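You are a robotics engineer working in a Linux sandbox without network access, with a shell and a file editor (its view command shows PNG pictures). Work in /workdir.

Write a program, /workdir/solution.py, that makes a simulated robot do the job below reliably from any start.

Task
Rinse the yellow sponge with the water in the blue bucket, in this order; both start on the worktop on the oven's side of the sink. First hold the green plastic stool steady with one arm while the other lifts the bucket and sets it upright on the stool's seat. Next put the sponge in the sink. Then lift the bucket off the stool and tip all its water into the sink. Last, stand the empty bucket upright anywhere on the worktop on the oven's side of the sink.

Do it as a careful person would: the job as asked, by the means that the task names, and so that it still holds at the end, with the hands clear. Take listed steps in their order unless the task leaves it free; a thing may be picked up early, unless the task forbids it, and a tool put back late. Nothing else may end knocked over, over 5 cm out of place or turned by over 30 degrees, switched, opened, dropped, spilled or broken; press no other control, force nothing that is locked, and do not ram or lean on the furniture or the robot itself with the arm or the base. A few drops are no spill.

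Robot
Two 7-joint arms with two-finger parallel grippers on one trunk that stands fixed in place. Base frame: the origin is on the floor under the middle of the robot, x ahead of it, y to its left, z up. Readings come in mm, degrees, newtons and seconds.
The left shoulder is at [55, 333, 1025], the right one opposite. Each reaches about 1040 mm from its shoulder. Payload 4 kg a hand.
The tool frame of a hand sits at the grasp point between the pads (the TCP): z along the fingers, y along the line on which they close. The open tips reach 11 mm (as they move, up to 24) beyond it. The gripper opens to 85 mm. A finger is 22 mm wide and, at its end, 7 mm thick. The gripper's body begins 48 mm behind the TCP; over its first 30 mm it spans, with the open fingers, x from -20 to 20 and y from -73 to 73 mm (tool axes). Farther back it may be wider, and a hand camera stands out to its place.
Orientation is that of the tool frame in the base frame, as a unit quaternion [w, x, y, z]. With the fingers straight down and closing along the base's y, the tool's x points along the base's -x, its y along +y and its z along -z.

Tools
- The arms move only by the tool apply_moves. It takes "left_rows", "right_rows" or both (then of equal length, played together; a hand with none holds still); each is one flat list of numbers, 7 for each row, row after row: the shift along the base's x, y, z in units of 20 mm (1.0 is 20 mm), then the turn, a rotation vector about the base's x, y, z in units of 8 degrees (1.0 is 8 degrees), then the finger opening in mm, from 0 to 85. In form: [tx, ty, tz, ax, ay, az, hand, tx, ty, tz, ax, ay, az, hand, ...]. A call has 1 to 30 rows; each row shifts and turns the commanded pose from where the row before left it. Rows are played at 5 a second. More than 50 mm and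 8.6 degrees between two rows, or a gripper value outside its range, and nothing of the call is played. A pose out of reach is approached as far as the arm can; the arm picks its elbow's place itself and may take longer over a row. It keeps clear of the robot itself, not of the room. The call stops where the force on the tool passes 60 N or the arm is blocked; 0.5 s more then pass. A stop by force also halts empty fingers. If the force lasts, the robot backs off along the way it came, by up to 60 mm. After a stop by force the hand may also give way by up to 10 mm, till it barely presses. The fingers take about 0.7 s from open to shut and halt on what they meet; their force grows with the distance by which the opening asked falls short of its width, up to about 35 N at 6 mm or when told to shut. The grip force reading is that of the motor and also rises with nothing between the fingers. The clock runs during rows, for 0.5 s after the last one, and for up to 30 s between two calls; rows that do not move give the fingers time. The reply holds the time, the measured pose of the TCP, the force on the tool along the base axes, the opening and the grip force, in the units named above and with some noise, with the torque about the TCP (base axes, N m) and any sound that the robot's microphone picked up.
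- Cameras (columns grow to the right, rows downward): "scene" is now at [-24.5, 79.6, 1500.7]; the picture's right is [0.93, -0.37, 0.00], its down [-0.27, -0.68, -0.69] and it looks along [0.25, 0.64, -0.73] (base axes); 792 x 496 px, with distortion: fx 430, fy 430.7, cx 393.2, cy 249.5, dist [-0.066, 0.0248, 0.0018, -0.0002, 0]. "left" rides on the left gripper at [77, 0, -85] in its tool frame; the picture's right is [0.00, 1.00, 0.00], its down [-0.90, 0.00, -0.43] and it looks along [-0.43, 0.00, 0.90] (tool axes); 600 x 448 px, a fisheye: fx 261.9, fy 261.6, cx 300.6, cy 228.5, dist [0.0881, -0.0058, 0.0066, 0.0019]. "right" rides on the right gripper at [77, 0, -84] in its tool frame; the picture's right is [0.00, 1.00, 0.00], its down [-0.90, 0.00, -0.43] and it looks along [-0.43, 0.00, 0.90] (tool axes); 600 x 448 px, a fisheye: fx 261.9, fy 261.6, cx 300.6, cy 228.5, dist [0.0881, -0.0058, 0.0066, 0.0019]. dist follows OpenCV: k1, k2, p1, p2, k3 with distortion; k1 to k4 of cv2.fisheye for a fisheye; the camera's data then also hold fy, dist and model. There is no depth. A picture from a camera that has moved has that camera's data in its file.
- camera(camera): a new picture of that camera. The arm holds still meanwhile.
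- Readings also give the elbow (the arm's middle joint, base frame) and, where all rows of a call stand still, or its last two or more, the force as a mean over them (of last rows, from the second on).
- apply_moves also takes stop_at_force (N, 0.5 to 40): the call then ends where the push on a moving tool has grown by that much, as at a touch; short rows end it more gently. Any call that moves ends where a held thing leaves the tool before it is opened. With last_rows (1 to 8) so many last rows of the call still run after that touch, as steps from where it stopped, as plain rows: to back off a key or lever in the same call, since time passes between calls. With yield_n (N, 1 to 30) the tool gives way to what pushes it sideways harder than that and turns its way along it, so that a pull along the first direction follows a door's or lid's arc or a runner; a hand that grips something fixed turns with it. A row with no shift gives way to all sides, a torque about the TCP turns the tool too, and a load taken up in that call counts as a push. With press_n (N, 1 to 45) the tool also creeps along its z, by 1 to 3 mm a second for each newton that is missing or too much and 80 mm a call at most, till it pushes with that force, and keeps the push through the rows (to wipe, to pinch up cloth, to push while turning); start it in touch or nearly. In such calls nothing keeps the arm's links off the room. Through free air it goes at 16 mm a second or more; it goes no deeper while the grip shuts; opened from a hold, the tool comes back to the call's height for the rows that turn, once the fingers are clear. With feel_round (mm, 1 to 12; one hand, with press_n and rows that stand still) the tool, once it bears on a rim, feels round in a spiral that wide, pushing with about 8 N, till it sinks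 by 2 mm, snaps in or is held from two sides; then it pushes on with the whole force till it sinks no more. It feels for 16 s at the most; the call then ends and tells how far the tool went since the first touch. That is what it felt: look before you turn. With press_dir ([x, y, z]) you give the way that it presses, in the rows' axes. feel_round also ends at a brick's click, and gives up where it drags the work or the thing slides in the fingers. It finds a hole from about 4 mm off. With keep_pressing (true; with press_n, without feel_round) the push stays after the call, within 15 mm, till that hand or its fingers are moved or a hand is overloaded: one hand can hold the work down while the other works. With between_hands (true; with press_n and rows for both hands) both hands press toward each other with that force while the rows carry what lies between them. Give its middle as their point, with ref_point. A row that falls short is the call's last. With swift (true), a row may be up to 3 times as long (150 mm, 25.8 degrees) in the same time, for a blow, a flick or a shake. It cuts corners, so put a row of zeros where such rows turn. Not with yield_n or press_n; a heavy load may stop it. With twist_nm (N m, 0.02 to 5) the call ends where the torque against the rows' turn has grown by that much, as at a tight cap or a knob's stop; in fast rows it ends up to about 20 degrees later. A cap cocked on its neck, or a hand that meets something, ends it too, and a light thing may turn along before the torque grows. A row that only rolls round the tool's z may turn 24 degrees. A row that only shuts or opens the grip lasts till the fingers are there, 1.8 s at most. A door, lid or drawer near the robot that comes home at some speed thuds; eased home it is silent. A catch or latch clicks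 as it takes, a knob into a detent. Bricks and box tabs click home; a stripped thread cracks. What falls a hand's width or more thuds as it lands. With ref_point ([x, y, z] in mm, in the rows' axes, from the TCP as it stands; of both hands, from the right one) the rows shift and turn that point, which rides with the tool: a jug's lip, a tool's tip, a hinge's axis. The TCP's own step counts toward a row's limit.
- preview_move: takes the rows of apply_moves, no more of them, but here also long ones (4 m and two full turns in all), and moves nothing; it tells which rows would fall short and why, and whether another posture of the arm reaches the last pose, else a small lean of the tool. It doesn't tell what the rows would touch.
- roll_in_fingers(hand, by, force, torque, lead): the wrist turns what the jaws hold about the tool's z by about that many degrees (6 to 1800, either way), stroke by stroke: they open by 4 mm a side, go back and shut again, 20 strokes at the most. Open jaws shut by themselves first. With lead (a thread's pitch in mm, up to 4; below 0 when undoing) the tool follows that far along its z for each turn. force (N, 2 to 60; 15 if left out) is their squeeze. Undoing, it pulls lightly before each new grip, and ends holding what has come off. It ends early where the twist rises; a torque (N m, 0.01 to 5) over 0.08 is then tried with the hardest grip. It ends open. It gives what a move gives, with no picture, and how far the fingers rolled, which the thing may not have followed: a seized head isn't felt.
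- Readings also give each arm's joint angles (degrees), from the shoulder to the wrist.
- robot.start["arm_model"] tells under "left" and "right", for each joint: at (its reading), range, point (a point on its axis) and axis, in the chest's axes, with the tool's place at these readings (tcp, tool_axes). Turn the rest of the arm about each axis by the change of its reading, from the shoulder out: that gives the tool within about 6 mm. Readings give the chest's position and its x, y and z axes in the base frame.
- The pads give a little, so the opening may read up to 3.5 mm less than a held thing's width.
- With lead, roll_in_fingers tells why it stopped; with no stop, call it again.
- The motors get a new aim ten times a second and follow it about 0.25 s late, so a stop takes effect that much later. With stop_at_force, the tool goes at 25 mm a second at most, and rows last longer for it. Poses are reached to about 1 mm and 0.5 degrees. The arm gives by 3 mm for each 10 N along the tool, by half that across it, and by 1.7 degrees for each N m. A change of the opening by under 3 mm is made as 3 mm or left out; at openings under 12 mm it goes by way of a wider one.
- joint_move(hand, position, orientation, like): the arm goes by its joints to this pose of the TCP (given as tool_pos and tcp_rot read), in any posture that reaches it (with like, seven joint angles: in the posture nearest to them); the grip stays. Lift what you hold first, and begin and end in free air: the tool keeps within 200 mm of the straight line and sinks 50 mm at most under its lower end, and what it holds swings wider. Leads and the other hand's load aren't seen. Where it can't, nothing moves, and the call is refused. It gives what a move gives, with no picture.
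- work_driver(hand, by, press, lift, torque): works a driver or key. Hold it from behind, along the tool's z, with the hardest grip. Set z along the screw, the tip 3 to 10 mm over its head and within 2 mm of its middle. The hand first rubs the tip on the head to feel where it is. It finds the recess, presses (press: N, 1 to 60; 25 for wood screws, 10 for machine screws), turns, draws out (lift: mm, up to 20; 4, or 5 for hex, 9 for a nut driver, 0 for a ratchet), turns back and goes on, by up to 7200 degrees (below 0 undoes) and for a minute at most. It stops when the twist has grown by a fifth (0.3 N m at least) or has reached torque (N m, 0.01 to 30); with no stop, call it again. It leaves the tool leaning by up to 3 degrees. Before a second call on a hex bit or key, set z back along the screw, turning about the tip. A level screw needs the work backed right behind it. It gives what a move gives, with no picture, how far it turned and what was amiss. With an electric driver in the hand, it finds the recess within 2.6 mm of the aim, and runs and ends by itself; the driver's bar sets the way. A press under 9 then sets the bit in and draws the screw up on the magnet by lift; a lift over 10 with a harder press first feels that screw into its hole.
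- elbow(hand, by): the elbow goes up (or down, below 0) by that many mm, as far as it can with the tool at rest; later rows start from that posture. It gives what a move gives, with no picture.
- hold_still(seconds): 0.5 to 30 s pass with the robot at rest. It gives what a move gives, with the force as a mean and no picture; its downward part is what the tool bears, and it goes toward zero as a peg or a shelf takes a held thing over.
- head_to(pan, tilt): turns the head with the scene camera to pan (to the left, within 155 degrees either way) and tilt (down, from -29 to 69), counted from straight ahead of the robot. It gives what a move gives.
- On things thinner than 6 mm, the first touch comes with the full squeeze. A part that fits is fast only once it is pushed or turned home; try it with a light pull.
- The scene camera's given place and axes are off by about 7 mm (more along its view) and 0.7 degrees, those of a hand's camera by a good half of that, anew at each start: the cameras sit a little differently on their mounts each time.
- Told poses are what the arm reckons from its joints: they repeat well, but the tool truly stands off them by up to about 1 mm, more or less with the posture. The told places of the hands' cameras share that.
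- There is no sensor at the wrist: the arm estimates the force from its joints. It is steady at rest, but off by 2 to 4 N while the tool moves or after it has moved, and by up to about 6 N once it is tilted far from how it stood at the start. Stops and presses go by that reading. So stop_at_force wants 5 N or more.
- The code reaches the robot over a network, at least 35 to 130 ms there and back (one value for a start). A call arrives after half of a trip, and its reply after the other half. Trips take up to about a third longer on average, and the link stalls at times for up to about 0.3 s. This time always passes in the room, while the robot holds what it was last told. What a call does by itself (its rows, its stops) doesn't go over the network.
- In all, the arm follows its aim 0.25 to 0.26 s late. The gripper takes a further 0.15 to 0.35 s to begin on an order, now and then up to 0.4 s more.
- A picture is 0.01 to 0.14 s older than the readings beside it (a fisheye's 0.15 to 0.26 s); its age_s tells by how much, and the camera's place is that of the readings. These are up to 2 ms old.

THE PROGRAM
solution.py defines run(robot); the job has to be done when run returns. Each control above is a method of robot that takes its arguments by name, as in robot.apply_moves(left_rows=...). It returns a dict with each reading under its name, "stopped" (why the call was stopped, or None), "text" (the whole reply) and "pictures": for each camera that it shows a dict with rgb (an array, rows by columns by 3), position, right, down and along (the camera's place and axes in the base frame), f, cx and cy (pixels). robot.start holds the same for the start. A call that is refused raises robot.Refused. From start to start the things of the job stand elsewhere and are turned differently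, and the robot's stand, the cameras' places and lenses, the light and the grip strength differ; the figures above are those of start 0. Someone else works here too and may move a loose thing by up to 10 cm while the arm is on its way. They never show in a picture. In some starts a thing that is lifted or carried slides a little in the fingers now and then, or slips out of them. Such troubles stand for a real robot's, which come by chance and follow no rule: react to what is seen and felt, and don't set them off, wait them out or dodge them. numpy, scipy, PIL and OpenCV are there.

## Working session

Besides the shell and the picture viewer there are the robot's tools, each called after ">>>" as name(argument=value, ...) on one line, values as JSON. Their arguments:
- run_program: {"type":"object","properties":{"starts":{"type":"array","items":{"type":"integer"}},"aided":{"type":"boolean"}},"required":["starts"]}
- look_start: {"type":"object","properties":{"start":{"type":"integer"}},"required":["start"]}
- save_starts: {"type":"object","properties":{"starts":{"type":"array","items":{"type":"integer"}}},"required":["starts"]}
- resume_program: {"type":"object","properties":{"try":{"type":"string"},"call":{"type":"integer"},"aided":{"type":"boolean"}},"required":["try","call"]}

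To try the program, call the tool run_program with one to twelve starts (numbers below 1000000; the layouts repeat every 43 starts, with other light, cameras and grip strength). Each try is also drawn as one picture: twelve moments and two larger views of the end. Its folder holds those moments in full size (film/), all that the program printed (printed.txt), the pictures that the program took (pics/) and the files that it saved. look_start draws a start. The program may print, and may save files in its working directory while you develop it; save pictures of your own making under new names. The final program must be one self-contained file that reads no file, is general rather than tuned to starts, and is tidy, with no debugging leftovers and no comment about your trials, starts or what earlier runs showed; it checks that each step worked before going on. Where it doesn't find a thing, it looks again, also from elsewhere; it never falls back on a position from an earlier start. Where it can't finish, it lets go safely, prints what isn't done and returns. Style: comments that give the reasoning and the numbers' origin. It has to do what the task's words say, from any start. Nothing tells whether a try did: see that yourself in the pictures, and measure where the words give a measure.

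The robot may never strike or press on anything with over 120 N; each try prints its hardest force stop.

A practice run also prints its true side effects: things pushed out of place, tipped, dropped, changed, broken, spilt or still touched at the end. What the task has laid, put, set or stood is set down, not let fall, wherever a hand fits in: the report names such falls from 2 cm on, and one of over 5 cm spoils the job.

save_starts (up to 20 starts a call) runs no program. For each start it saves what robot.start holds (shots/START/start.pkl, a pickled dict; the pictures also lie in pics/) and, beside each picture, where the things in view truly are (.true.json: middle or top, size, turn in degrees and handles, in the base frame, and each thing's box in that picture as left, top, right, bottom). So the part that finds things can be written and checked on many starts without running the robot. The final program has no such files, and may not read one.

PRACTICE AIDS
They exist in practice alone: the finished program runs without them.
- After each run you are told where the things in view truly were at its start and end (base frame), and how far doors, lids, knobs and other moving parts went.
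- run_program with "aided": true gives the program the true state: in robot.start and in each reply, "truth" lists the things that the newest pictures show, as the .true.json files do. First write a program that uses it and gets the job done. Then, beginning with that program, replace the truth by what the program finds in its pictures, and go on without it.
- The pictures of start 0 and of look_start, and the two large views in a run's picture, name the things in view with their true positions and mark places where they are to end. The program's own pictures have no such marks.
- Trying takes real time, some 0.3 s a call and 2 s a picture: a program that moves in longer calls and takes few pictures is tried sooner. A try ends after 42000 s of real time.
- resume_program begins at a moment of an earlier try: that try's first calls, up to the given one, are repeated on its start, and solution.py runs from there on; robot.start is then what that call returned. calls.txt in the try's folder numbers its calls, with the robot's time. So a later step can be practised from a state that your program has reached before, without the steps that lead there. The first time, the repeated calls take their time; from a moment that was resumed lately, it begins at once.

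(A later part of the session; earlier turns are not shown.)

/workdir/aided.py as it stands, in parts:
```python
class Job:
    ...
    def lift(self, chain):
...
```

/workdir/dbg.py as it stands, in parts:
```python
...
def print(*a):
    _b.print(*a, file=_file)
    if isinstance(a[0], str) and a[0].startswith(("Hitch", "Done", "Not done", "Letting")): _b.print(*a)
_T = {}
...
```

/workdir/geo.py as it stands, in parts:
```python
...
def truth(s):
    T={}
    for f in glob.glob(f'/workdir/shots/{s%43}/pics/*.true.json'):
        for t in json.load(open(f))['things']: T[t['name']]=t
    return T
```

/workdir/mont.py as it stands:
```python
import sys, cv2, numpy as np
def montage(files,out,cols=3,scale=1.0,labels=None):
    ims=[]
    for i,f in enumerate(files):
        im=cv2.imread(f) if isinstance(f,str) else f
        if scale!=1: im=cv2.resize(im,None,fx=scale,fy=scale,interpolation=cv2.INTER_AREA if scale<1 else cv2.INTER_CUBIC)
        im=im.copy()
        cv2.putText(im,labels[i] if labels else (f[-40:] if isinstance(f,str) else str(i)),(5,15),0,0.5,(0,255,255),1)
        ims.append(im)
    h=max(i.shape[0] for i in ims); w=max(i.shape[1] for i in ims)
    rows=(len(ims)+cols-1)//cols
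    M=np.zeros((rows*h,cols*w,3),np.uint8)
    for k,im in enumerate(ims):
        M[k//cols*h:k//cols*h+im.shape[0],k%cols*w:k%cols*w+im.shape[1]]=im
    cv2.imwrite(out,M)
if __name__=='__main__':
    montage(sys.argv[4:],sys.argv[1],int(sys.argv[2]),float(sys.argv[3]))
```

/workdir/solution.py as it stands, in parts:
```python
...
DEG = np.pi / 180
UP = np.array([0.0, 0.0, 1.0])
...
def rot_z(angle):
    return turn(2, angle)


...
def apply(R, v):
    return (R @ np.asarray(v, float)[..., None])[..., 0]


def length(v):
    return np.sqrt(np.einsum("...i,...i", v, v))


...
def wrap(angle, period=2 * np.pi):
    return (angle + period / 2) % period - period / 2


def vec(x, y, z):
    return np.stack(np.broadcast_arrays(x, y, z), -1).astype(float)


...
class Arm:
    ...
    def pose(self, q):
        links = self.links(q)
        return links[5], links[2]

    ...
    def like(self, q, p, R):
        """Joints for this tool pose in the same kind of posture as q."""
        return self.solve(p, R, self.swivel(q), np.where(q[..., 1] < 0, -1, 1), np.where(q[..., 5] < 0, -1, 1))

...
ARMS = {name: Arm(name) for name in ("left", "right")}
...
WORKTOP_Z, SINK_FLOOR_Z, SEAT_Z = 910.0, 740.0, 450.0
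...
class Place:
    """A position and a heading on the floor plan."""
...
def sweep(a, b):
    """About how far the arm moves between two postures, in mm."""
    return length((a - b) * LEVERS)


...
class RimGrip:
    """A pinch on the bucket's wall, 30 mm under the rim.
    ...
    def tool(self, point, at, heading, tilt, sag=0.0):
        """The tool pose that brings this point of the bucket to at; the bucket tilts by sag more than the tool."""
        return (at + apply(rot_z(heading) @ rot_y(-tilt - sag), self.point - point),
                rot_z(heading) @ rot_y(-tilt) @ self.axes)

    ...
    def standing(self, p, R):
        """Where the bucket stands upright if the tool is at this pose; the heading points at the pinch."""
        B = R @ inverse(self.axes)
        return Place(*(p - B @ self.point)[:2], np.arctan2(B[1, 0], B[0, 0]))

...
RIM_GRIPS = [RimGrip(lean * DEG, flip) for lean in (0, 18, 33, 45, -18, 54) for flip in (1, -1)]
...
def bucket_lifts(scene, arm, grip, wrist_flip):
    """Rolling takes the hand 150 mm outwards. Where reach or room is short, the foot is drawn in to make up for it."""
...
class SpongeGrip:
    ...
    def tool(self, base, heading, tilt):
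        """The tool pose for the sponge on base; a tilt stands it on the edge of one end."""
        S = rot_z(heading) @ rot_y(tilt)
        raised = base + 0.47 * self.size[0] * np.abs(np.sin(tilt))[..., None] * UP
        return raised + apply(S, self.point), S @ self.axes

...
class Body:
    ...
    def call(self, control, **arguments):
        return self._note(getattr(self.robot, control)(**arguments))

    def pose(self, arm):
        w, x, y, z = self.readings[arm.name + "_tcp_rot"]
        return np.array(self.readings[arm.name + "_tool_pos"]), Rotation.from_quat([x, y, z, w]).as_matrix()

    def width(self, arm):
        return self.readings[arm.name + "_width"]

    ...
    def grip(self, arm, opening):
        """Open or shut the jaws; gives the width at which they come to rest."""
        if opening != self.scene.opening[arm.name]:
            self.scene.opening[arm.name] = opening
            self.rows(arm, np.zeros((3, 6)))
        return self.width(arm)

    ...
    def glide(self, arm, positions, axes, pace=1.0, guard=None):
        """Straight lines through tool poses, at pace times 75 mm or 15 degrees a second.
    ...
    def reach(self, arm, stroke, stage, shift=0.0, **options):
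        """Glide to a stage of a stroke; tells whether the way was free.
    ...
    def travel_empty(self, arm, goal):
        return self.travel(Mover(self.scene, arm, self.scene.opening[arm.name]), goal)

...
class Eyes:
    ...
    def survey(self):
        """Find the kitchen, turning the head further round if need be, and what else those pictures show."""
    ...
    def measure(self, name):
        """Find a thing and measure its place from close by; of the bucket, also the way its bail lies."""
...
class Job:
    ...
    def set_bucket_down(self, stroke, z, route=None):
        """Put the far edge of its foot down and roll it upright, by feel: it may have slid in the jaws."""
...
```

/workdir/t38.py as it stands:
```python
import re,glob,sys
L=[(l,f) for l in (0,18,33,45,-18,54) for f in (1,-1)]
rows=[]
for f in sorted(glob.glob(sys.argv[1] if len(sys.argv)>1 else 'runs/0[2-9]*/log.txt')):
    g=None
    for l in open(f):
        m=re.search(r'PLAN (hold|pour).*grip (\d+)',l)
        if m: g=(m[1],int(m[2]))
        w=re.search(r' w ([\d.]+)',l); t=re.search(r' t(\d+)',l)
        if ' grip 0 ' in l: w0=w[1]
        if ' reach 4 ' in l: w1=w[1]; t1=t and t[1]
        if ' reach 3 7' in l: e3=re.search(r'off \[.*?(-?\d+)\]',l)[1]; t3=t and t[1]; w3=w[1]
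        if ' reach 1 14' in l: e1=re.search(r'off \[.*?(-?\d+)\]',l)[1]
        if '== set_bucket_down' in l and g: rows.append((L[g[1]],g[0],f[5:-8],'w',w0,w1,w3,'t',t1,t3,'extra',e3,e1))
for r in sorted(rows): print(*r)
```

```bash
cd /workdir && export OMP_NUM_THREADS=1 && cat x5.py; cat xbase.py; sed -n 10,40p runs/023_start57/log.txt | cut -c1-200; cut -c1-200 runs/024_start57/log.txt | head -40
```

```text
def run(robot):
    j = Job(robot); b = j.body; sc = j.scene
    j.eyes.survey(); j.eyes.measure("bucket")
    arm = ARMS["left"]
    for gi in (0, 2, 3, 4, 5, 6, 7, 10, 11):
        g = RIM_GRIPS[gi]
        S = best_first([s for f in (1, -1) for s in bucket_lifts(sc, arm, g, f)])
        S = sorted([s for s in S if s.score > 25], key=lambda s: sweep(s.q[0], sc.q["left"]))
        if not S: print("none", gi); continue
        s = S[0]; b.grip(arm, 60)
        if not b.travel_empty(arm, s.q[0]): continue
        b.reach(arm, s, 1, guard=14); b.grip(arm, 30)
        d = unit(s.p[1] - s.p[0])
        b.glide(arm, [s.p[1] + 45 * d], [s.R[1]], pace=0.12, guard=7)
        print("GRIP", gi, "lean/flip", [(l, f) for l in (0, 18, 33, 45, -18, 54) for f in (1, -1)][gi], "depth", 1175 - b.pose(arm)[0][2], "planned", 265 - g.point[2], b.readings["left_ft_force"], b.readings["left_torque"])
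        b.reach(arm, s, 1); b.grip(arm, 60); b.reach(arm, s, 0)
    j.eyes.measure("bucket")
    chain, routes = best_of(routed(sc, pour_chains(sc), alone=True), "pour")
    b.make_way(other_arm(chain.arm), chain_space(sc, chain, routes))
    j.lift_bucket(chain); j.pour(chain.strokes[1], routes[0]); j.set_bucket_down(chain.strokes[2], WORKTOP_Z, routes[1])

def xsetup(robot, K, stool, bucket, bz=SEAT_Z):
    body = Body(robot); body.call("hold_still", seconds=0.5)
    sc = body.scene; sc.kitchen, sc.stool, sc.bucket, sc.bucket_z = K, stool, bucket, bz
    for a in ARMS.values(): sc.opening[a.name] = 85 if body.width(a) > 80 else body.width(a)
    return body, sc
def sponge_now(body, cam=None):
    if cam: body.call("camera", camera=cam)
    t = _T["sponge"]; c = np.array(t["corners"]); e = max([c[1] - c[0], c[2] - c[1]], key=lambda v: v[:2] @ v[:2])
    return Place(*t["centre"][:2], np.arctan2(e[1], e[0]))
def slog(body, arm, tag):
    body.call("hold_still", seconds=0.5); r = body.readings; t = _T["sponge"]
    print(tag, "tcp", _fmt(body.pose(arm)[0]), "F", r[arm.name + "_ft_force"], "w", r[arm.name + "_width"], "g", r[arm.name + "_grasp_force"], "sp", t["centre"], "yaw %d" % (wrap(sponge_now(body).yaw, np.pi) / DEG), "top", t["top_z"], _fmt(t["corners"]))
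def goto(body, arm, p, R, **kw):
    m = Mover(body.scene, arm, body.scene.opening[arm.name], near={"counter": 22, "kitchen": 10})
    S = find_strokes(lambda x: (np.broadcast_to(p, (len(x), 1, 3)), np.broadcast_to(R, (len(x), 1, 3, 3)), 0.0), 0, [m])
    S = sorted(S, key=lambda s: 0.01 * sweep(s.q[0], body.scene.q[arm.name]) - s.score)
    print("goto room", S[0].room); assert body.travel(m, S[0].q[0])
def stool_now():
    t = _T["plastic stool"]; return Place(*t["centre"][:2], t["yaw"] * DEG)
def tlog(body, arm, tag):
    body.call("hold_still", seconds=0.5); r = body.readings; t = _T["plastic stool"]
    print(tag, "tcp", _fmt(body.pose(arm)[0]), "F", r[arm.name + "_ft_force"], "T", r[arm.name + "_torque"], "w", r[arm.name + "_width"], "st", _fmt(t["centre"]), t["yaw"], t["tilt"])
  23.7 #8 measured stool [479, 107] y37 err [-3, -1] 0 | b [342, 600, 1042] y4 t0 st [482, 108] 128 sp [323, 1027, 926]
   PLAN hold 2s ('right', 'leg', 29, 'ease 27', 'left sc 34 rooms [40, 40] scores [39, 39] grip 3')
   #14 recheck stool [479, 107] y37 err [-3, -1] 0 [h450 seen 1027 stray 0.00 firm 123]
  45.5 #15  reach 2 14 free off [-1, 0, 0] F [0.6, -1.0, -0.4] w 85.2 q [22, 120, -5, 82, -169, 65, 12] | b [342, 600, 1042] y4 t0 st [482, 108] 128 sp [323, 1027, 926]
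  47.3 #16  grip 0 F [1.5, -4.1, 0.2] w 52.0 q [23, 120, -6, 83, -172, 65, 14] | b [342, 600, 1042] y4 t0 st [481, 109] 128 sp [323, 1027, 926]
  47.3 #16 == hold_stool | b [342, 600, 1042] y4 t0 st [481, 109] 128 sp [323, 1027, 926]
  60.0 #20  STRAYED want [-164, -11, -70, 78, -26, 93, 27] F [-1.8, -0.3, 0.8] w 60.5 q [-158, -7, -70, 77, -20, 91, 22] | b [342, 600, 1042] y4 t0 st [480, 110] 128 sp [323, 1027, 926]
   #22 recheck bucket [342, 598] y0 err [0, -2] -4 [h265 seen 646 stray 0.00 firm 154]
  61.9 #23  reach 0  free off [0, 0, -1] F [-1.9, -1.7, 0.8] w 60.5 q [-157, -8, -68, 78, -21, 91, 23] | b [342, 600, 1042] y4 t0 st [480, 110] 128 sp [323, 1027, 926]
  65.8 #24  reach 1 14 free off [0, 0, 0] F [-1.5, 1.1, -1.0] w 60.5 q [-150, -10, -63, 94, -23, 77, 26] | b [342, 600, 1042] y4 t0 st [480, 110] 128 sp [323, 1027, 926]
  67.9 #25  grip 0 F [-1.2, -1.7, 4.1] w 14.0 q [-150, -10, -64, 94, -22, 77, 26] | b [345, 604, 1043] y6 t0 st [480, 110] 128 sp [323, 1027, 926]
  69.7 #26  reach 2  free off [0, 0, -2] F [-2.7, 0.8, -4.7] w 9.2 q [-148, -23, -66, 84, -20, 86, 18] | b [378, 586, 1063] y6 t13 st [480, 110] 128 sp [323, 1027, 926]
  71.4 #27  reach 3  free off [0, 0, 1] F [-3.0, 0.3, -0.5] w 9.5 q [-152, -36, -72, 69, -18, 96, 12] | b [415, 566, 1076] y3 t29 st [480, 110] 128 sp [323, 1027, 926]
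  73.1 #28  reach 4  free off [1, 1, 1] F [0.0, -1.0, -12.7] w 8.5 q [-157, -34, -75, 57, -16, 105, 12] | b [395, 573, 1120] y-1 t36 st [480, 110] 128 sp [323, 1027, 926]
  74.2 #29  weight 13.2 F [-2.5, -0.6, -13.2] w 8.5 q [-158, -34, -75, 57, -16, 105, 12] | b [393, 573, 1119] y-2 t36 st [480, 110] 128 sp [323, 1027, 926]
  74.2 #29 == lift_bucket | b [393, 573, 1119] y-2 t36 st [480, 110] 128 sp [323, 1027, 926]
   carry route 4 stops, rooms min [156, 43, 45] ends [196, 58, 60] [189, 62, 75] 0s
  85.4 #33  weight 11.0 F [-1.0, 0.3, -11.0] w 8.8 q [-149, -64, -148, 53, -26, 98, -117] | b [560, 143, 655] y55 t37 st [480, 110] 128 sp [323, 1027, 926]
  87.9 #34  reach 3 7 TOUCH off [0, -1, 8] F [-0.5, -1.3, -8.4] w 8.8 q [-148, -67, -147, 55, -28, 95, -116] | b [561, 141, 618] y55 t37 st [480, 110] 128 sp [323, 1027, 926]
  92.5 #35  reach 2 18 free off [0, 0, 17] F [-0.9, 0.3, -9.4] w 8.8 q [-127, -58, -141, 83, -29, 70, -123] | b [510, 117, 612] y58 t22 st [480, 109] 128 sp [323, 1027, 926]
  97.4 #36  reach 1 18 free off [0, -1, 11] F [-1.3, -1.7, 1.3] w 9.5 q [-104, -64, -137, 96, -32, 51, -140] | b [478, 100, 585] y58 t1 st [480, 109] 128 sp [323, 1027, 926]
  98.8 #37  reach 1 14 TOUCH off [-1, -3, 8] F [-0.4, -1.5, -3.3] w 8.5 q [-104, -64, -137, 96, -33, 50, -139] | b [475, 100, 584] y59 t1 st [480, 109] 128 sp [323, 1027, 926]
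 100.1 #38  reach 1 14 TOUCH off [-1, -3, 6] F [-3.0, 0.8, -3.3] w 8.5 q [-104, -65, -136, 95, -33, 51, -139] | b [475, 102, 584] y59 t1 st [479, 109] 128 sp [323, 1027, 926]
 104.2 #40  reach 0  free off [1, -1, -3] F [-1.3, 0.4, 1.3] w 60.5 q [-103, -56, -132, 96, -30, 59, -138] | b [472, 100, 582] y60 t0 st [479, 109] 128 sp [323, 1027, 926]
 106.0 #41 == set_bucket_down | b [472, 100, 582] y60 t0 st [479, 109] 128 sp [323, 1027, 926]
 109.6 #43  reach 0  free off [0, -1, 1] F [0.6, -1.0, -1.3] w 84.8 q [19, 116, -3, 105, -168, 83, 15] | b [472, 100, 582] y60 t0 st [479, 109] 128 sp [323, 1027, 926]
   #47 sight bucket hand True [469, 98] y-154 err [-3, -2] 145 450.0 [h265 seen 796 stray 0.00 firm 289]
   heading 59 lead 6.5
 120.8 #47 measured bucket [469, 98] y59 err [-3, -2] 0 | b [472, 100, 582] y60 t0 st [479, 109] 128 sp [323, 1027, 926]
   #50 sight sponge head False None 910.0 [h32 seen 257 stray 0.00 firm 9] [h65 seen 150 stray 0.00 firm 9] [h95 seen 89 stray 0.00 firm 3]
   #53 sight sponge head False None 910.0 [h32 seen 278 stray 0.00 firm 11] [h65 seen 164 stray 0.00 firm 9] [h95 seen 88 stray 0.00 firm 3]
   #0 sight bucket hand True [341, 600] y0 910.0 [h265 seen 619 stray 0.00 firm 116] [h265 seen 202 stray 0.00 firm 16]
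   #0 sight stool hand True [475, 103] y36 0.0 [h450 seen 743 stray 0.00 firm 98] [h450 seen 827 stray 0.00 firm 162] [h450 seen 978 stray 0.00 firm 178]
   kitchen [768, 810] 0.8 None
   bucket [341, 600] y0 stool [475, 103] y36
   #3 sight bucket hand True [340, 600] y0 err [-2, 0] -4 910.0 [h265 seen 807 stray 0.00 firm 271]
   kitchen [771, 794] -0.5 ('err', [-1, 1])
   heading 5 lead 6.6
  13.5 #3 measured bucket [340, 600] y5 err [-2, 0] 0 | b [342, 600, 1042] y4 t0 st [482, 108] 128 sp [323, 1027, 926]
none 0
none 2
  21.6 #6  reach 1 14 free off [0, 0, 0] F [-2.1, -0.8, -1.0] w 60.5 q [-20, -8, 46, 96, -3, 72, 5] | b [342, 600, 1042] y4 t0 st [482, 108] 128 sp [323, 1027, 926]
  23.2 #7  grip 30 F [-1.8, -0.5, 0.3] w 30.5 q [-20, -8, 46, 97, -3, 72, 5] | b [342, 600, 1042] y4 t0 st [482, 108] 128 sp [323, 1027, 926]
GRIP 3 lean/flip (18, -1) depth 42.799999999999955 planned 30.0 [-2.9, -1.3, 3.5] [0.06, -0.32, -0.17]
  26.6 #9  reach 1  free off [0, 1, 0] F [-1.4, 0.8, -0.2] w 30.5 q [-20, -8, 46, 97, -3, 71, 5] | b [343, 600, 1042] y4 t0 st [482, 108] 128 sp [323, 1027, 926]
  29.9 #11  reach 0  free off [0, -1, 0] F [-1.6, -0.3, -1.4] w 60.5 q [-20, -6, 48, 79, -5, 88, 7] | b [343, 600, 1042] y4 t0 st [482, 108] 128 sp [323, 1027, 926]
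none 4
  36.2 #13  reach 1 14 free off [0, -1, 0] F [-1.5, 0.2, 0.7] w 60.5 q [-15, -12, 55, 104, -13, 57, 31] | b [343, 600, 1042] y4 t0 st [482, 108] 128 sp [323, 1027, 926]
  38.0 #14  grip 30 F [-1.4, 0.1, 0.7] w 30.5 q [-15, -12, 55, 104, -13, 57, 31] | b [343, 600, 1042] y4 t0 st [482, 108] 128 sp [323, 1027, 926]
GRIP 5 lean/flip (33, -1) depth 35.09999999999991 planned 30.0 [-0.7, -0.5, 0.0] [0.19, -0.02, -0.1]
  40.4 #16  reach 1  free off [0, 0, 0] F [-0.4, -1.0, 0.7] w 30.5 q [-15, -11, 55, 103, -13, 57, 30] | b [343, 600, 1042] y3 t0 st [482, 108] 128 sp [323, 1027, 926]
  43.7 #18  reach 0  free off [0, 0, 0] F [-1.4, -1.4, -0.2] w 60.5 q [-15, -10, 56, 87, -13, 72, 28] | b [343, 600, 1042] y3 t0 st [482, 108] 128 sp [323, 1027, 926]
  52.2 #21  reach 1 14 free off [0, 0, 0] F [-0.2, -0.3, -0.9] w 60.5 q [-22, -23, 41, 117, -31, 73, 95] | b [343, 600, 1042] y3 t0 st [482, 108] 128 sp [323, 1027, 926]
  53.9 #22  grip 30 F [-0.8, -0.8, -2.8] w 30.5 q [-22, -23, 41, 117, -31, 73, 95] | b [343, 600, 1042] y3 t0 st [482, 108] 128 sp [323, 1027, 926]
GRIP 6 lean/flip (45, 1) depth 24.59999999999991 planned 24.0 [0.8, -0.7, -1.7] [0.13, 0.07, -0.01]
  55.8 #24  reach 1  free off [0, 0, 0] F [0.7, -0.7, -1.9] w 30.5 q [-22, -23, 41, 117, -31, 73, 95] | b [343, 600, 1042] y3 t0 st [482, 108] 128 sp [323, 1027, 926]
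  59.1 #26  reach 0  free off [0, 0, 0] F [-0.1, -1.6, -2.3] w 60.5 q [-23, -25, 36, 103, -29, 84, 82] | b [343, 600, 1042] y3 t0 st [482, 108] 128 sp [323, 1027, 926]
  66.4 #28  reach 1 14 free off [0, 0, 0] F [0.2, 1.0, -0.9] w 60.5 q [-51, -14, 27, 115, -30, 45, 45] | b [343, 600, 1042] y3 t0 st [482, 108] 128 sp [323, 1027, 926]
  68.0 #29  grip 30 F [0.9, -0.4, 1.0] w 30.8 q [-51, -14, 27, 115, -29, 45, 44] | b [342, 600, 1042] y3 t0 st [482, 108] 128 sp [323, 1027, 926]
GRIP 7 lean/flip (45, -1) depth 24.40000000000009 planned 24.0 [0.2, 0.5, 1.0] [0.07, -0.04, -0.24]
  70.1 #31  reach 1  free off [-1, 0, 1] F [-0.9, 1.1, -2.1] w 30.5 q [-50, -15, 28, 115, -30, 45, 46] | b [342, 600, 1042] y3 t0 st [482, 108] 128 sp [323, 1027, 926]
  73.4 #33  reach 0  free off [0, 0, 0] F [-1.7, -1.0, -0.1] w 60.5 q [-52, -14, 26, 100, -24, 59, 36] | b [342, 600, 1042] y3 t0 st [482, 108] 128 sp [323, 1027, 926]
  82.0 #36  reach 1 14 free off [0, 0, 0] F [-0.7, -0.3, -2.3] w 60.5 q [-23, -20, 51, 120, -40, 78, 110] | b [342, 600, 1042] y3 t0 st [482, 108] 128 sp [323, 1027, 926]
  83.8 #37  grip 30 F [1.8, 1.3, 0.1] w 30.5 q [-23, -20, 51, 119, -40, 78, 110] | b [340, 599, 1042] y3 t0 st [482, 108] 128 sp [323, 1027, 926]
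GRIP 10 lean/flip (54, 1) depth 19.799999999999955 planned 19.5 [0.1, -2.9, -1.8] [0.3, -0.06, 0.25]
  85.8 #39  reach 1  free off [-1, 0, 0] F [1.4, -0.4, -1.9] w 30.5 q [-23, -20, 52, 119, -40, 79, 110] | b [340, 598, 1042] y3 t0 st [482, 108] 128 sp [323, 1027, 926]
  89.3 #41  reach 0  free off [0, 1, 1] F [1.4, -0.9, -2.6] w 60.5 q [-24, -23, 44, 106, -39, 87, 95] | b [339, 598, 1042] y3 t0 st [482, 108] 128 sp [323, 1027, 926]
 102.3 #44  reach 1 14 free off [0, 0, 0] F [-1.0, 0.3, 0.6] w 60.5 q [-28, -31, 3, 130, -129, -48, 105] | b [339, 598, 1042] y3 t0 st [482, 108] 128 sp [323, 1027, 926]
 104.0 #45  grip 30 F [-0.7, 0.0, 0.8] w 30.5 q [-28, -31, 3, 130, -129, -48, 105] | b [339, 598, 1042] y3 t0 st [482, 108] 128 sp [323, 1027, 926]
GRIP 11 lean/flip (54, -1) depth 19.59999999999991 planned 19.5 [-1.2, 1.6, 1.7] [-0.28, -0.18, -0.4]
 106.0 #47  reach 1  free off [0, 0, 0] F [-1.2, 2.4, 1.1] w 30.5 q [-28, -31, 3, 130, -129, -47, 105] | b [339, 598, 1042] y3 t0 st [482, 108] 128 sp [323, 1027, 926]
```

```bash
cd /workdir && python3 t38.py
```

```text
(-18, -1) hold 021_start74 w 14.5 8.4 7.6 t 36 44 extra 27 26
(-18, -1) hold 025_start59 w 15.1 8.4 9.5 t 37 40 extra 16 16
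(-18, 1) hold 025_start123 w 9.1 7.9 7.9 t 38 40 extra 19 20
(-18, 1) hold 025_start85 w 13.2 12.8 8.0 t 31 37 extra 7 4
(-18, 1) pour 021_start80 w 13.6 13.6 6.8 t 31 31 extra -2 3
(-18, 1) pour 025_start123 w 13.2 7.2 6.7 t 37 34 extra 1 3
(18, -1) hold 021_start44 w 14.1 6.8 6.8 t 35 35 extra 4 5
(18, -1) hold 021_start80 w 10.3 7.9 7.3 t 36 36 extra 5 5
(18, -1) hold 023_start49 w 13.9 8.3 6.8 t 37 36 extra 5 6
(18, -1) hold 023_start54 w 11.6 6.8 7.3 t 36 35 extra 1 4
(18, -1) hold 023_start57 w 14.0 8.5 8.8 t 36 37 extra 8 6
(18, -1) hold 023_start60 w 13.1 12.9 8.1 t 30 37 extra 7 8
(18, -1) pour 020_start8 w 15.6 8.4 8.4 t 36 34 extra 4 4
(18, -1) pour 021_start44 w 9.1 8.4 7.6 t 37 37 extra 13 12
(18, -1) pour 023_start91 w 13.7 7.6 7.6 t 37 38 extra 13 11
(18, 1) hold 023_start43 w 13.6 7.6 7.6 t 38 41 extra 21 20
(18, 1) hold 023_start62 w 9.5 8.4 8.4 t 37 35 extra 3 4
(18, 1) hold 023_start65 w 9.3 8.4 8.7 t 37 38 extra 13 12
(18, 1) pour 020_start30 w 13.1 7.7 7.7 t 36 32 extra -1 3
(18, 1) pour 021_start70 w 13.6 7.5 7.5 t 37 37 extra 8 8
(18, 1) pour 023_start43 w 14.0 7.1 6.9 t 36 35 extra 2 2
(33, -1) hold 020_start42 w 16.8 8.8 8.8 t 37 36 extra 4 4
(33, -1) hold 020_start8 w 14.7 14.7 8.1 t 29 37 extra 5 5
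(33, -1) hold 021_start47 w 10.0 8.4 8.4 t 39 37 extra 5 5
(33, -1) hold 021_start84 w 15.8 7.9 7.9 t 35 33 extra 1 2
(33, -1) hold 023_start75 w 13.5 14.3 12.7 t 31 30 extra -4 3
(33, -1) hold 025_start61 w 14.4 7.2 6.4 t 36 35 extra 2 3
(33, -1) hold 025_start66 w 15.2 7.9 7.9 t 38 36 extra 5 4
(33, -1) hold 025_start67 w 15.6 8.5 8.5 t 37 35 extra 3 4
(33, -1) hold 025_start81 w 14.7 8.4 8.4 t 39 37 extra 5 3
(33, -1) pour 021_start29 w 10.5 8.9 8.9 t 37 35 extra 2 2
(33, -1) pour 021_start47 w 16.4 9.2 9.6 t 39 40 extra 17 16
(33, -1) pour 021_start47 w 9.2 8.0 8.0 t 37 35 extra 3 3
(33, -1) pour 021_start84 w 15.5 7.9 6.9 t 35 34 extra 2 2
(33, -1) pour 023_start49 w 8.3 7.7 7.7 t 38 33 extra 0 3
(33, -1) pour 023_start75 w 7.3 6.8 6.8 t 36 32 extra -2 3
(33, -1) pour 025_start67 w 9.5 8.5 8.5 t 35 33 extra 0 2
(33, 1) hold 020_start30 w 8.3 7.7 7.7 t 37 35 extra 2 4
(33, 1) hold 020_start30 w 9.9 8.3 8.3 t 38 37 extra 5 4
(33, 1) hold 021_start56 w 16.1 8.4 8.4 t 36 34 extra 2 2
(33, 1) hold 021_start70 w 8.8 8.8 8.8 t 37 36 extra 5 5
(33, 1) hold 025_start53 w 7.6 7.2 7.2 t 37 34 extra 0 2
(33, 1) hold 025_start63 w 16.4 9.0 9.0 t 37 35 extra 3 2
(33, 1) hold 025_start78 w 14.7 8.0 8.0 t 38 37 extra 6 4
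(33, 1) pour 021_start56 w 9.6 8.4 8.4 t 35 34 extra 1 2
(33, 1) pour 021_start74 w 14.5 7.6 8.0 t 37 41 extra 23 20
(33, 1) pour 023_start60 w 13.1 7.6 7.6 t 38 34 extra 0 3
(33, 1) pour 023_start62 w 8.4 7.6 7.6 t 37 34 extra 0 2
(33, 1) pour 023_start65 w 9.9 8.4 8.4 t 38 36 extra 5 4
(33, 1) pour 025_start53 w 7.6 7.2 6.8 t 37 32 extra -3 2
(33, 1) pour 025_start59 w 10.4 9.2 9.2 t 39 38 extra 9 8
(33, 1) pour 025_start61 w 13.6 13.2 6.8 t 30 31 extra -3 1
(33, 1) pour 025_start63 w 14.8 8.2 6.2 t 36 35 extra 2 3
(33, 1) pour 025_start78 w 14.7 8.0 8.0 t 38 35 extra 6 4
(33, 1) pour 025_start81 w 7.7 6.6 6.3 t 36 34 extra 0 1
(33, 1) pour 025_start85 w 7.6 7.2 6.8 t 35 33 extra -2 1
(45, -1) hold 021_start48 w 12.1 9.9 9.7 t 40 38 extra 3 4
(45, -1) hold 023_start91 w 11.2 9.1 8.0 t 38 40 extra 11 11
(45, -1) pour 020_start42 w 11.2 9.5 8.0 t 39 43 extra 18 15
(45, -1) pour 023_start53 w 10.8 8.5 5.2 t 52 45 extra 42 -9
(45, 1) hold 020_start28 w 12.4 10.0 10.0 t 40 39 extra 5 2
(45, 1) hold 025_start71 w 12.2 9.7 10.4 t 41 42 extra 8 4
(45, 1) pour 020_start28 w 12.0 10.0 9.6 t 39 38 extra 3 1
(45, 1) pour 023_start54 w 13.2 10.0 9.2 t 42 38 extra 30 30
(45, 1) pour 024_start57 w 9.5 8.5 8.0 t 39 46 extra 20 20
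(45, 1) pour 025_start66 w 11.9 9.9 10.6 t 41 39 extra 9 7
(45, 1) pour 025_start71 w 10.4 7.9 7.9 t 39 38 extra 5 5
(54, -1) hold 021_start29 w 13.2 10.5 10.5 t 41 41 extra 4 7
(54, -1) hold 023_start53 w 12.8 10.8 10.8 t 45 43 extra 7 12
```

```bash
cd /workdir && export OMP_NUM_THREADS=1 && python3 -c "
from geo import truth
print(truth(14)['bucket'])" && cat > x6.py <<'E'

def inhand(b, arm, g, tag):
    b.call("hold_still", seconds=0.5)
    p, R = b.pose(arm); c = (np.array(_T["bucket"]["centre"]) - p) @ R @ g.axes.T; c0 = np.array([0, 0, 132.5]) - g.point
    r = b.readings
    print("IN %-10s slide %5.1f sag %5.1f side %5.1f | tilt %d w %.1f g %.1f F %s T %s" % (tag, (length(c) - length(c0)) * length(c0) / -c0[2], (np.arctan2(c[0], -c[2]) - np.arctan2(c0[0], -c0[2])) / DEG, c[1], _T["bucket"]["tilt"], b.width(arm), r["left_grasp_force"], r["left_ft_force"], r["left_torque"]))
    return (length(c) - length(c0)) * length(c0) / -c0[2]

def run(robot):
    global CARRY_TILT
    j = Job(robot); b = j.body; sc = j.scene
    j.eyes.survey(); j.eyes.measure("bucket")
    arm = ARMS["left"]
    for lean, depth, tilt in VARIANTS:
        CARRY_TILT = tilt * DEG
        t = _T["bucket"]; sc.bucket = Place(*t["centre"][:2], (t["yaw"] - 90) * DEG)
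        S = []
        for flip in (1, -1):
            g = RimGrip(lean * DEG, flip); g.point = vec(133.5 - 0.12 * (depth - 30), 0, 265 - depth); g.sag = max(36 - tilt, 0) * DEG
            S += [(s, g) for f in (1, -1) for s in bucket_lifts(sc, arm, g, f) if s.score > 20]
        if not S: print("IN none", lean, depth, tilt); continue
        s, g = min(S, key=lambda sg: 0.01 * sweep(sg[0].q[0], sc.q["left"]) - sg[0].score); b.grip(arm, 60)
        if not b.travel_empty(arm, s.q[0]): continue
        print("IN ==== lean %d depth %d tilt %d" % (lean, depth, tilt))
        b.reach(arm, s, 1, guard=14); b.grip(arm, 0); inhand(b, arm, g, "pinch")
        b.reach(arm, s, 2); b.reach(arm, s, 3); inhand(b, arm, g, "rolled")
        b.reach(arm, s, 4, 30 * UP); inhand(b, arm, g, "lifted")
        p, R = b.pose(arm); q = sc.q["left"].copy(); B = R @ g.axes.T; side = B[:, 1]; fwd = np.cross(side, UP)
        def sway(axis):
            b.glide(arm, [p] * 3, [Rotation.from_rotvec(axis * a * DEG).as_matrix() @ R for a in (8, -8, 0)])
        def swing(d):
            b.swing(arm, arm.like(q, p + d, R)); b.swing(arm, q)
        for tag, act in (("still", lambda: b.call("hold_still", seconds=3)), ("pitch", lambda: sway(side)), ("roll", lambda: sway(fwd)),
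                         ("swing", lambda: swing(vec(60, 60, 10))), ("up", lambda: swing(vec(0, 0, 80)))):
            act()
            if inhand(b, arm, g, tag) > depth - 12: break
        j.carried = arm, g
        j.set_bucket_down(s, WORKTOP_Z, [q, s.q[-1]])
VARIANTS = [(18, 40, 40), (18, 40, 30), (18, 30, 40), (33, 33, 40), (33, 30, 30), (18, 15, 42), (18, 30, 30)]
E
cat src/*.py dbg.py x6.py > solution.py; grep -n "weight" runs/02[1-5]*/log.txt | awk '{split($1,a,":"); for(i=1;i<=NF;i++) if($i=="weight"){ if(n[a[1]]<2){s[a[1]]=s[a[1]]" "$(i+1); n[a[1]]++}}} END{for(k in s) print k,s[k]}' | sort
```

```text
{'name': 'bucket', 'centre': [342.0, 600.0, 1042.0], 'size': [280.0, 276.0, 265.0], 'yaw': 94.0, 'tilt': 0, 'foot_top_z': [910.0, 1175.0], 'box': [220, -102, 617, 436]}
runs/021_start29/log.txt  12.1 16.4
runs/021_start44/log.txt  -12.7 12.0
runs/021_start47/log.txt  -12.4 11.7
runs/021_start48/log.txt  11.4 8.6
runs/021_start56/log.txt  -11.7 8.3
runs/021_start70/log.txt  -12.3 13.5
runs/021_start74/log.txt  -12.9 10.8
runs/021_start80/log.txt  -11.5 13.8
runs/021_start84/log.txt  -12.3 11.8
runs/023_start43/log.txt  14.3 13.8
runs/023_start49/log.txt  13.1 12.8
runs/023_start53/log.txt  14.2 12.1
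runs/023_start54/log.txt  12.1 11.4
runs/023_start57/log.txt  13.2 11.0
runs/023_start59/log.txt  12.5 13.1
runs/023_start60/log.txt  14.4 14.5
runs/023_start62/log.txt  12.2 10.7
runs/023_start63/log.txt  10.5 9.3
runs/023_start65/log.txt  12.9 9.1
runs/023_start75/log.txt  11.6 9.5
runs/023_start91/log.txt  -12.8 9.4
runs/024_start57/log.txt  14.3 15.1
runs/025_start123/log.txt  -13.1 14.7
runs/025_start53/log.txt  13.3 12.7
runs/025_start57/log.txt  12.4 -2.0
runs/025_start59/log.txt  15.2 14.0
runs/025_start61/log.txt  14.4 16.4
runs/025_start63/log.txt  9.1 9.9
runs/025_start66/log.txt  11.6 11.2
runs/025_start67/log.txt  14.4 11.0
runs/025_start71/log.txt  11.6 11.8
runs/025_start78/log.txt  12.6 12.7
runs/025_start81/log.txt  14.2 11.6
runs/025_start85/log.txt  14.3 14.1
```

>>> run_program(starts=[57], aided=true)

```text
start 57: the program crashed; ended at 45 s after 19 calls; force stops 0; side effects: bucket was dropped, not set down; picture: runs/026_start57/film.png
truly, at the start (base frame, mm): plastic stool middle [482.0, 108.0, 225.0], turned 128.0 degrees; bucket middle [342.0, 600.0, 1042.0], turned 94.0 degrees; green stool seat top [482.0, 108.0, 450.0], turned 128.0 degrees; sponge middle [323.0, 1027.0, 926.0]; sink bowl inside top [772.0, 793.0, 740.0], turned 0.0 degrees; sink bowl middle [772.0, 794.0, 752.0], turned 0.0 degrees; bucket handle middle [475.0, 608.0, 1148.0], turned to 93.0 degrees (shut 93.0, open -93.0); kitchen scale tare button middle [85.0, 574.0, 929.0], slid to -0.0 (shut 0.0, open 2.0); kitchen scale middle [30.0, 660.0, 919.0], turned 0.0 degrees
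truly, at the end (base frame, mm): plastic stool middle [482.0, 108.0, 225.0], turned 128.0 degrees; bucket middle [339.0, 631.0, 1042.0], turned 89.0 degrees; green stool seat top [482.0, 108.0, 450.0], turned 128.0 degrees; sponge middle [323.0, 1027.0, 926.0]; sink bowl inside top [772.0, 793.0, 740.0], turned 0.0 degrees; sink bowl middle [772.0, 794.0, 752.0], turned 0.0 degrees; left baking unit worktop top [144.0, 788.0, 910.0], turned 0.0 degrees; bucket handle middle [472.0, 630.0, 1148.0], turned to 93.0 degrees (shut 93.0, open -93.0)
truly, parts that move: bucket handle turns from 93 (shut) to -93 (open) degrees: 93 at the start, 93 to 93 on the way, 93 at the end; kitchen scale tare button slides from 0 (shut) to 2 (open) mm: -0 at the start, -0 to -0 on the way, -0 at the end; top baking unit drawer slides from 0 (shut) to 475 (open) mm: 0 at the start, 0 to 0 on the way, 0 at the end
Traceback (most recent call last):
  File "solution.py", line 2262, in run
    j.set_bucket_down(s, WORKTOP_Z, [q, s.q[-1]])
    ~~~~~~~~~~~~~~~~~^^^^^^^^^^^^^^^^^^^^^^^^^^^^
  File "solution.py", line 2154, in g
    t = _time.process_time(); out = f(*a, **k); after(out, _time.process_time() - t, *a, **k); return out
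                                    ~^^^^^^^^^
  File "solution.py", line 1913, in set_bucket_down
    raise Hitch("the bucket slipped out")
<run_path>.Hitch: the bucket slipped out
```

```bash
cd /workdir; cut -c1-230 runs/026_start57/log.txt; cat runs/026_start57/calls.txt
```

```text
   #0 sight bucket hand True [341, 600] y0 910.0 [h265 seen 619 stray 0.00 firm 116] [h265 seen 202 stray 0.00 firm 16]
   #0 sight stool hand True [475, 103] y36 0.0 [h450 seen 743 stray 0.00 firm 98] [h450 seen 827 stray 0.00 firm 162] [h450 seen 978 stray 0.00 firm 178]
   kitchen [768, 810] 0.8 None
   bucket [341, 600] y0 stool [475, 103] y36
   #3 sight bucket hand True [342, 598] y0 err [0, -2] -4 910.0 [h265 seen 795 stray 0.00 firm 275]
   kitchen [773, 794] -0.5 ('err', [1, 1])
   heading 0 lead 6.7
  13.2 #3 measured bucket [342, 598] y0 err [0, -2] -4 | b [342, 600, 1042] y4 t0 st [482, 108] 128 sp [323, 1027, 926]
IN ==== lean 18 depth 40 tilt 40
  25.0 #8  reach 1 14 free off [0, 1, 0] F [0.2, -0.9, 1.3] w 60.5 q [8, 19, 109, 94, -36, 86, 50] | b [342, 600, 1042] y4 t0 st [482, 108] 128 sp [323, 1027, 926]
  27.0 #9  grip 0 F [0.2, 0.2, 0.1] w 14.5 q [8, 20, 109, 94, -36, 86, 49] | b [342, 600, 1042] y3 t0 st [482, 108] 128 sp [323, 1027, 926]
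IN pinch      slide   1.9 sag   0.1 side   1.3 | tilt 0 w 14.5 g 23.0 F [0.4, 0.4, 0.1] T [0.03, -0.16, 0.21]
  30.1 #11  reach 2  free off [0, -1, -1] F [-1.2, 0.6, -4.3] w 14.5 q [28, 37, 127, 86, -34, 93, 41] | b [382, 563, 1068] y1 t18 st [482, 108] 128 sp [323, 1027, 926]
  32.3 #12  reach 3  free off [0, 0, 3] F [-0.3, 4.1, 2.8] w 14.5 q [32, 52, 127, 71, -30, 101, 32] | b [426, 528, 1077] y-5 t38 st [482, 108] 128 sp [323, 1027, 926]
IN rolled     slide   1.4 sag  -1.1 side   3.7 | tilt 38 w 14.5 g 23.0 F [0.2, 3.7, 4.0] T [-0.03, -0.17, -0.02]
      #14 apply_moves STOPPED stopped in row 6 (left hand): the held thing left the tool; the commanded pose is now the measured one ['stopped in row 6 (left hand): the held thing left the tool; the commanded pose is now the measu
  34.9 #14  reach 4  TOUCH off [-1, 1, 29] F [-2.5, 0.9, 3.9] w 0.0 q [26, 43, 123, 51, -26, 112, 28] | b [338, 630, 1043] y-2 t0 st [482, 108] 128 sp [323, 1027, 926]
IN lifted     slide 213.1 sag  33.1 side -24.6 | tilt 0 w 0.0 g 17.3 F [-2.5, 1.9, 1.4] T [-0.24, -0.35, -0.33]
IN still      slide 213.0 sag  33.1 side -24.6 | tilt 0 w 0.0 g 17.5 F [-2.4, 1.8, 1.4] T [-0.22, -0.35, -0.32]
   carry route 2 stops, rooms min [104, 64, 25] ends [104, 93, 25] [187, 65, 75] 0s
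  44.6 #19  weight -1.2 F [-1.3, 1.1, 1.2] w 0.0 q [35, 22, 75, 60, 14, 102, -4] | b [339, 631, 1042] y-1 t0 st [482, 108] 128 sp [323, 1027, 926]
1 12.2 s joint_move
2 13.2 s hold_still
3 13.3 s camera
4 15.3 s apply_moves
5 18.0 s joint_move
6 19.6 s joint_move
7 21.1 s joint_move
8 25.0 s apply_moves
9 27.0 s apply_moves
10 28.0 s hold_still
11 30.1 s apply_moves
12 32.3 s apply_moves
13 33.3 s hold_still
14 34.9 s apply_moves
15 36.0 s hold_still
16 39.5 s hold_still
17 40.5 s hold_still
18 43.4 s joint_move
19 44.6 s hold_still
```

```bash
cd /workdir && export OMP_NUM_THREADS=1
cat > x7.py <<'E'

def run(robot):
    j = Job(robot); b = j.body; sc = j.scene
    j.eyes.survey(); j.eyes.measure("bucket")
    arm = ARMS["left"]
    def true():
        t = _T["bucket"]; return Place(*t["centre"][:2], (t["yaw"] - 90) * DEG)
    sc.bucket = true(); g = RIM_GRIPS[3]
    s = min([s for f in (1, -1) for s in bucket_lifts(sc, arm, g, f) if s.score > 20], key=lambda s: 0.01 * sweep(s.q[0], sc.q["left"]) - s.score)
    h0 = g.standing(s.p[1], s.R[1]).yaw
    b.grip(arm, 36); b.travel_empty(arm, s.q[0]); b.reach(arm, s, 1)
    def probe(lean, depth, dh, push=False, pic=False):
        g = RimGrip(lean * DEG, -1); g.point = vec(133.5 - 0.12 * (depth - 30), 0, 265 - depth)
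        P = true(); p, R = g.tool(np.zeros(3), P.origin + WORKTOP_Z * UP, h0 + dh * DEG, 0.0)
        b.grip(arm, 36); b.glide(arm, [p], [R], pace=2); b.grip(arm, 0)
        r = b.readings; Q = true(); d = b.pose(arm)[0] - Q.origin
        out = "IN #%d lean %d depth %d from bail %d: w %.1f g %.1f radius %.1f (want %.1f) dyaw %.0f F %s" % (b._n, lean, depth, wrap(h0 + dh * DEG - P.yaw) / DEG, b.width(arm), r["left_grasp_force"], length(d[:2]), g.point[0], wrap(Q.yaw - P.yaw) / DEG, np.round(np.array(r["left_ft_force"]) @ rot_z(h0 + dh * DEG), 1).tolist())
        if pic: b.call("camera", camera="left")
        if push:
            for k in (5, 10):
                b.glide(arm, [p + k * apply(rot_z(h0 + dh * DEG), g.WALL)], [R], pace=0.15)
                out += " | push %d went %.1f Fz %.1f w %.1f" % (k, p[2] - b.pose(arm)[0][2], r["left_ft_force"][2], b.width(arm))
        print(out)
    for depth in (-10, 0, 8, 16, 22, 26, 30, 35, 40): probe(0, depth, 0, push=depth in (-10, 8, 22, 30), pic=depth in (8, 30, 40))
    for dh in (4, 8, 12, 16, 20, 24, 28): probe(0, 30, dh, push=dh in (8, 16), pic=dh in (8, 16))
    for depth in (22, 30, 35, 40): probe(18, depth, 0, pic=depth in (30, 40), push=depth <= 30)
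E
cat src/*.py dbg.py x7.py > solution.py
```

```text
(no output)
```

>>> run_program(starts=[57], aided=true)

```text
start 57: the program ran to its end; ended at 134 s after 89 calls; force stops 0; side effects: bucket is still touched; bucket was dragged, not carried; picture: runs/027_start57/film.png
truly, at the start (base frame, mm): plastic stool middle [482.0, 108.0, 225.0], turned 128.0 degrees; bucket middle [342.0, 600.0, 1042.0], turned 94.0 degrees; green stool seat top [482.0, 108.0, 450.0], turned 128.0 degrees; sponge middle [323.0, 1027.0, 926.0]; sink bowl inside top [772.0, 793.0, 740.0], turned 0.0 degrees; sink bowl middle [772.0, 794.0, 752.0], turned 0.0 degrees; bucket handle middle [475.0, 608.0, 1148.0], turned to 93.0 degrees (shut 93.0, open -93.0); kitchen scale tare button middle [85.0, 574.0, 929.0], slid to -0.0 (shut 0.0, open 2.0); kitchen scale middle [30.0, 660.0, 919.0], turned 0.0 degrees
truly, at the end (base frame, mm): plastic stool middle [482.0, 108.0, 225.0], turned 128.0 degrees; bucket middle [309.0, 612.0, 1042.0], turned 86.0 degrees; green stool seat top [482.0, 108.0, 450.0], turned 128.0 degrees; sponge middle [323.0, 1027.0, 926.0]; sink bowl inside top [772.0, 793.0, 740.0], turned 0.0 degrees; sink bowl middle [772.0, 794.0, 752.0], turned 0.0 degrees; left baking unit worktop top [144.0, 788.0, 910.0], turned 0.0 degrees; bucket handle middle [441.0, 603.0, 1148.0], turned to 93.0 degrees (shut 93.0, open -93.0); kitchen scale tare button middle [85.0, 574.0, 929.0], slid to -0.0 (shut 0.0, open 2.0); kitchen scale middle [30.0, 660.0, 919.0], turned 0.0 degrees; steel mixing bowl middle [50.0, 930.0, 965.0], turned 180.0 degrees; top baking unit drawer middle [106.0, 725.0, 787.0], slid to 0.0 (shut 0.0,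 open 475.0)
truly, parts that move: bucket handle turns from 93 (shut) to -93 (open) degrees: 93 at the start, 93 to 93 on the way, 93 at the end; kitchen scale tare button slides from 0 (shut) to 2 (open) mm: -0 at the start, -0 to -0 on the way, -0 at the end; top baking unit drawer slides from 0 (shut) to 475 (open) mm: 0 at the start, 0 to 0 on the way, 0 at the end
```

```bash
cd /workdir; grep "^IN\|STOP" runs/027_start57/log.txt | cut -c1-230; ls runs/027_start57/pics
```

```text
IN #9 lean 0 depth -10 from bail 132: w 7.5 g 23.2 radius 138.2 (want 138.3) dyaw -1 F [0.7, -1.4, 3.6] | push 5 went -1.6 Fz 16.8 w 7.5 | push 10 went -1.5 Fz 39.8 w 7.5
IN #14 lean 0 depth 0 from bail 133: w 8.8 g 23.0 radius 131.9 (want 137.1) dyaw -4 F [1.0, -1.9, 1.6]
IN #17 lean 0 depth 8 from bail 137: w 8.5 g 22.7 radius 133.9 (want 136.1) dyaw -1 F [1.2, 0.8, 1.1] | push 5 went -0.4 Fz 13.4 w 8.8 | push 10 went 6.6 Fz 19.3 w 8.5
IN #23 lean 0 depth 16 from bail 140: w 8.0 g 20.8 radius 130.0 (want 135.2) dyaw 1 F [-1.9, 1.3, -0.5]
IN #26 lean 0 depth 22 from bail 139: w 8.0 g 22.6 radius 131.8 (want 134.5) dyaw -1 F [-1.4, 0.6, 2.4] | push 5 went -0.4 Fz 12.8 w 8.5 | push 10 went 5.2 Fz 24.1 w 7.5
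IN #31 lean 0 depth 26 from bail 139: w 14.0 g 22.7 radius 132.5 (want 134.0) dyaw 0 F [-2.1, 1.6, 1.9]
IN #34 lean 0 depth 30 from bail 139: w 6.8 g 22.0 radius 129.7 (want 133.5) dyaw 0 F [-1.8, -0.3, 0.4] | push 5 went 0.4 Fz 11.3 w 6.8 | push 10 went 0.9 Fz 30.1 w 7.2
IN #40 lean 0 depth 35 from bail 139: w 14.5 g 22.6 radius 130.7 (want 132.9) dyaw 0 F [-0.4, 1.0, 4.9]
IN #43 lean 0 depth 40 from bail 139: w 14.0 g 22.9 radius 131.9 (want 132.3) dyaw 0 F [-0.2, 1.6, 0.4]
IN #47 lean 0 depth 30 from bail 143: w 7.5 g 21.9 radius 130.5 (want 133.5) dyaw 0 F [-0.7, 2.4, 1.6]
IN #50 lean 0 depth 30 from bail 147: w 8.5 g 21.8 radius 131.1 (want 133.5) dyaw 1 F [1.0, 2.7, 0.7] | push 5 went 0.3 Fz 11.5 w 8.5 | push 10 went 0.7 Fz 30.3 w 8.8
IN #56 lean 0 depth 30 from bail 150: w 16.5 g 22.5 radius 132.4 (want 133.5) dyaw 0 F [0.7, 0.6, 0.0]
IN #59 lean 0 depth 30 from bail 154: w 7.5 g 21.9 radius 130.4 (want 133.5) dyaw -1 F [2.0, -1.5, 0.8] | push 5 went 0.7 Fz 11.1 w 7.5 | push 10 went 2.6 Fz 23.3 w 8.0
IN #65 lean 0 depth 30 from bail 161: w 14.5 g 22.5 radius 130.8 (want 133.5) dyaw -1 F [2.2, 1.5, 0.5]
IN #68 lean 0 depth 30 from bail 166: w 8.5 g 21.2 radius 130.5 (want 133.5) dyaw 1 F [0.9, 3.2, 0.5]
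IN #71 lean 0 depth 30 from bail 169: w 8.8 g 21.5 radius 131.1 (want 133.5) dyaw -1 F [-0.9, -1.3, 1.4]
IN #74 lean 18 depth 22 from bail 142: w 8.5 g 22.1 radius 132.0 (want 134.5) dyaw 1 F [1.2, 2.4, 0.5] | push 5 went -0.4 Fz 14.0 w 8.8 | push 10 went 6.6 Fz 21.7 w 7.5
IN #79 lean 18 depth 30 from bail 141: w 14.0 g 22.9 radius 132.6 (want 133.5) dyaw 1 F [2.2, 1.9, 2.3] | push 5 went 7.2 Fz -5.5 w 14.0 | push 10 went 8.8 Fz -3.5 w 14.0
IN #85 lean 18 depth 35 from bail 140: w 14.0 g 22.8 radius 133.1 (want 132.9) dyaw 0 F [1.7, 1.1, 1.1]
IN #88 lean 18 depth 40 from bail 140: w 14.0 g 23.4 radius 132.5 (want 132.3) dyaw 0 F [0.3, 1.5, 1.5]
000_left.json
000_left.png
000_right.json
000_right.png
000_scene.json
000_scene.png
004_left.json
004_left.png
023_left.json
023_left.png
044_left.json
044_left.png
055_left.json
055_left.png
063_left.json
063_left.png
074_left.json
074_left.png
099_left.json
099_left.png
110_left.json
110_left.png
```

```bash
cd /workdir && python3 - <<'E'
import cv2,numpy as np
from mont import montage
ims=[]
L=['d8 w8.5','d30 w6.8','d40 w14','d30 w8.5','d30 w7.5','l18 d30 w14','l18 d40 w14']
for n in ('023','044','055','063','074','099','110'):
    im=cv2.imread(f'runs/027_start57/pics/{n}_left.png')[200:448,170:430]
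    ims.append(np.uint8(255*(im/255.)**0.55))
montage(ims,'/tmp/m.png',4,1.8,L)
E
```

```text
(no output)
```

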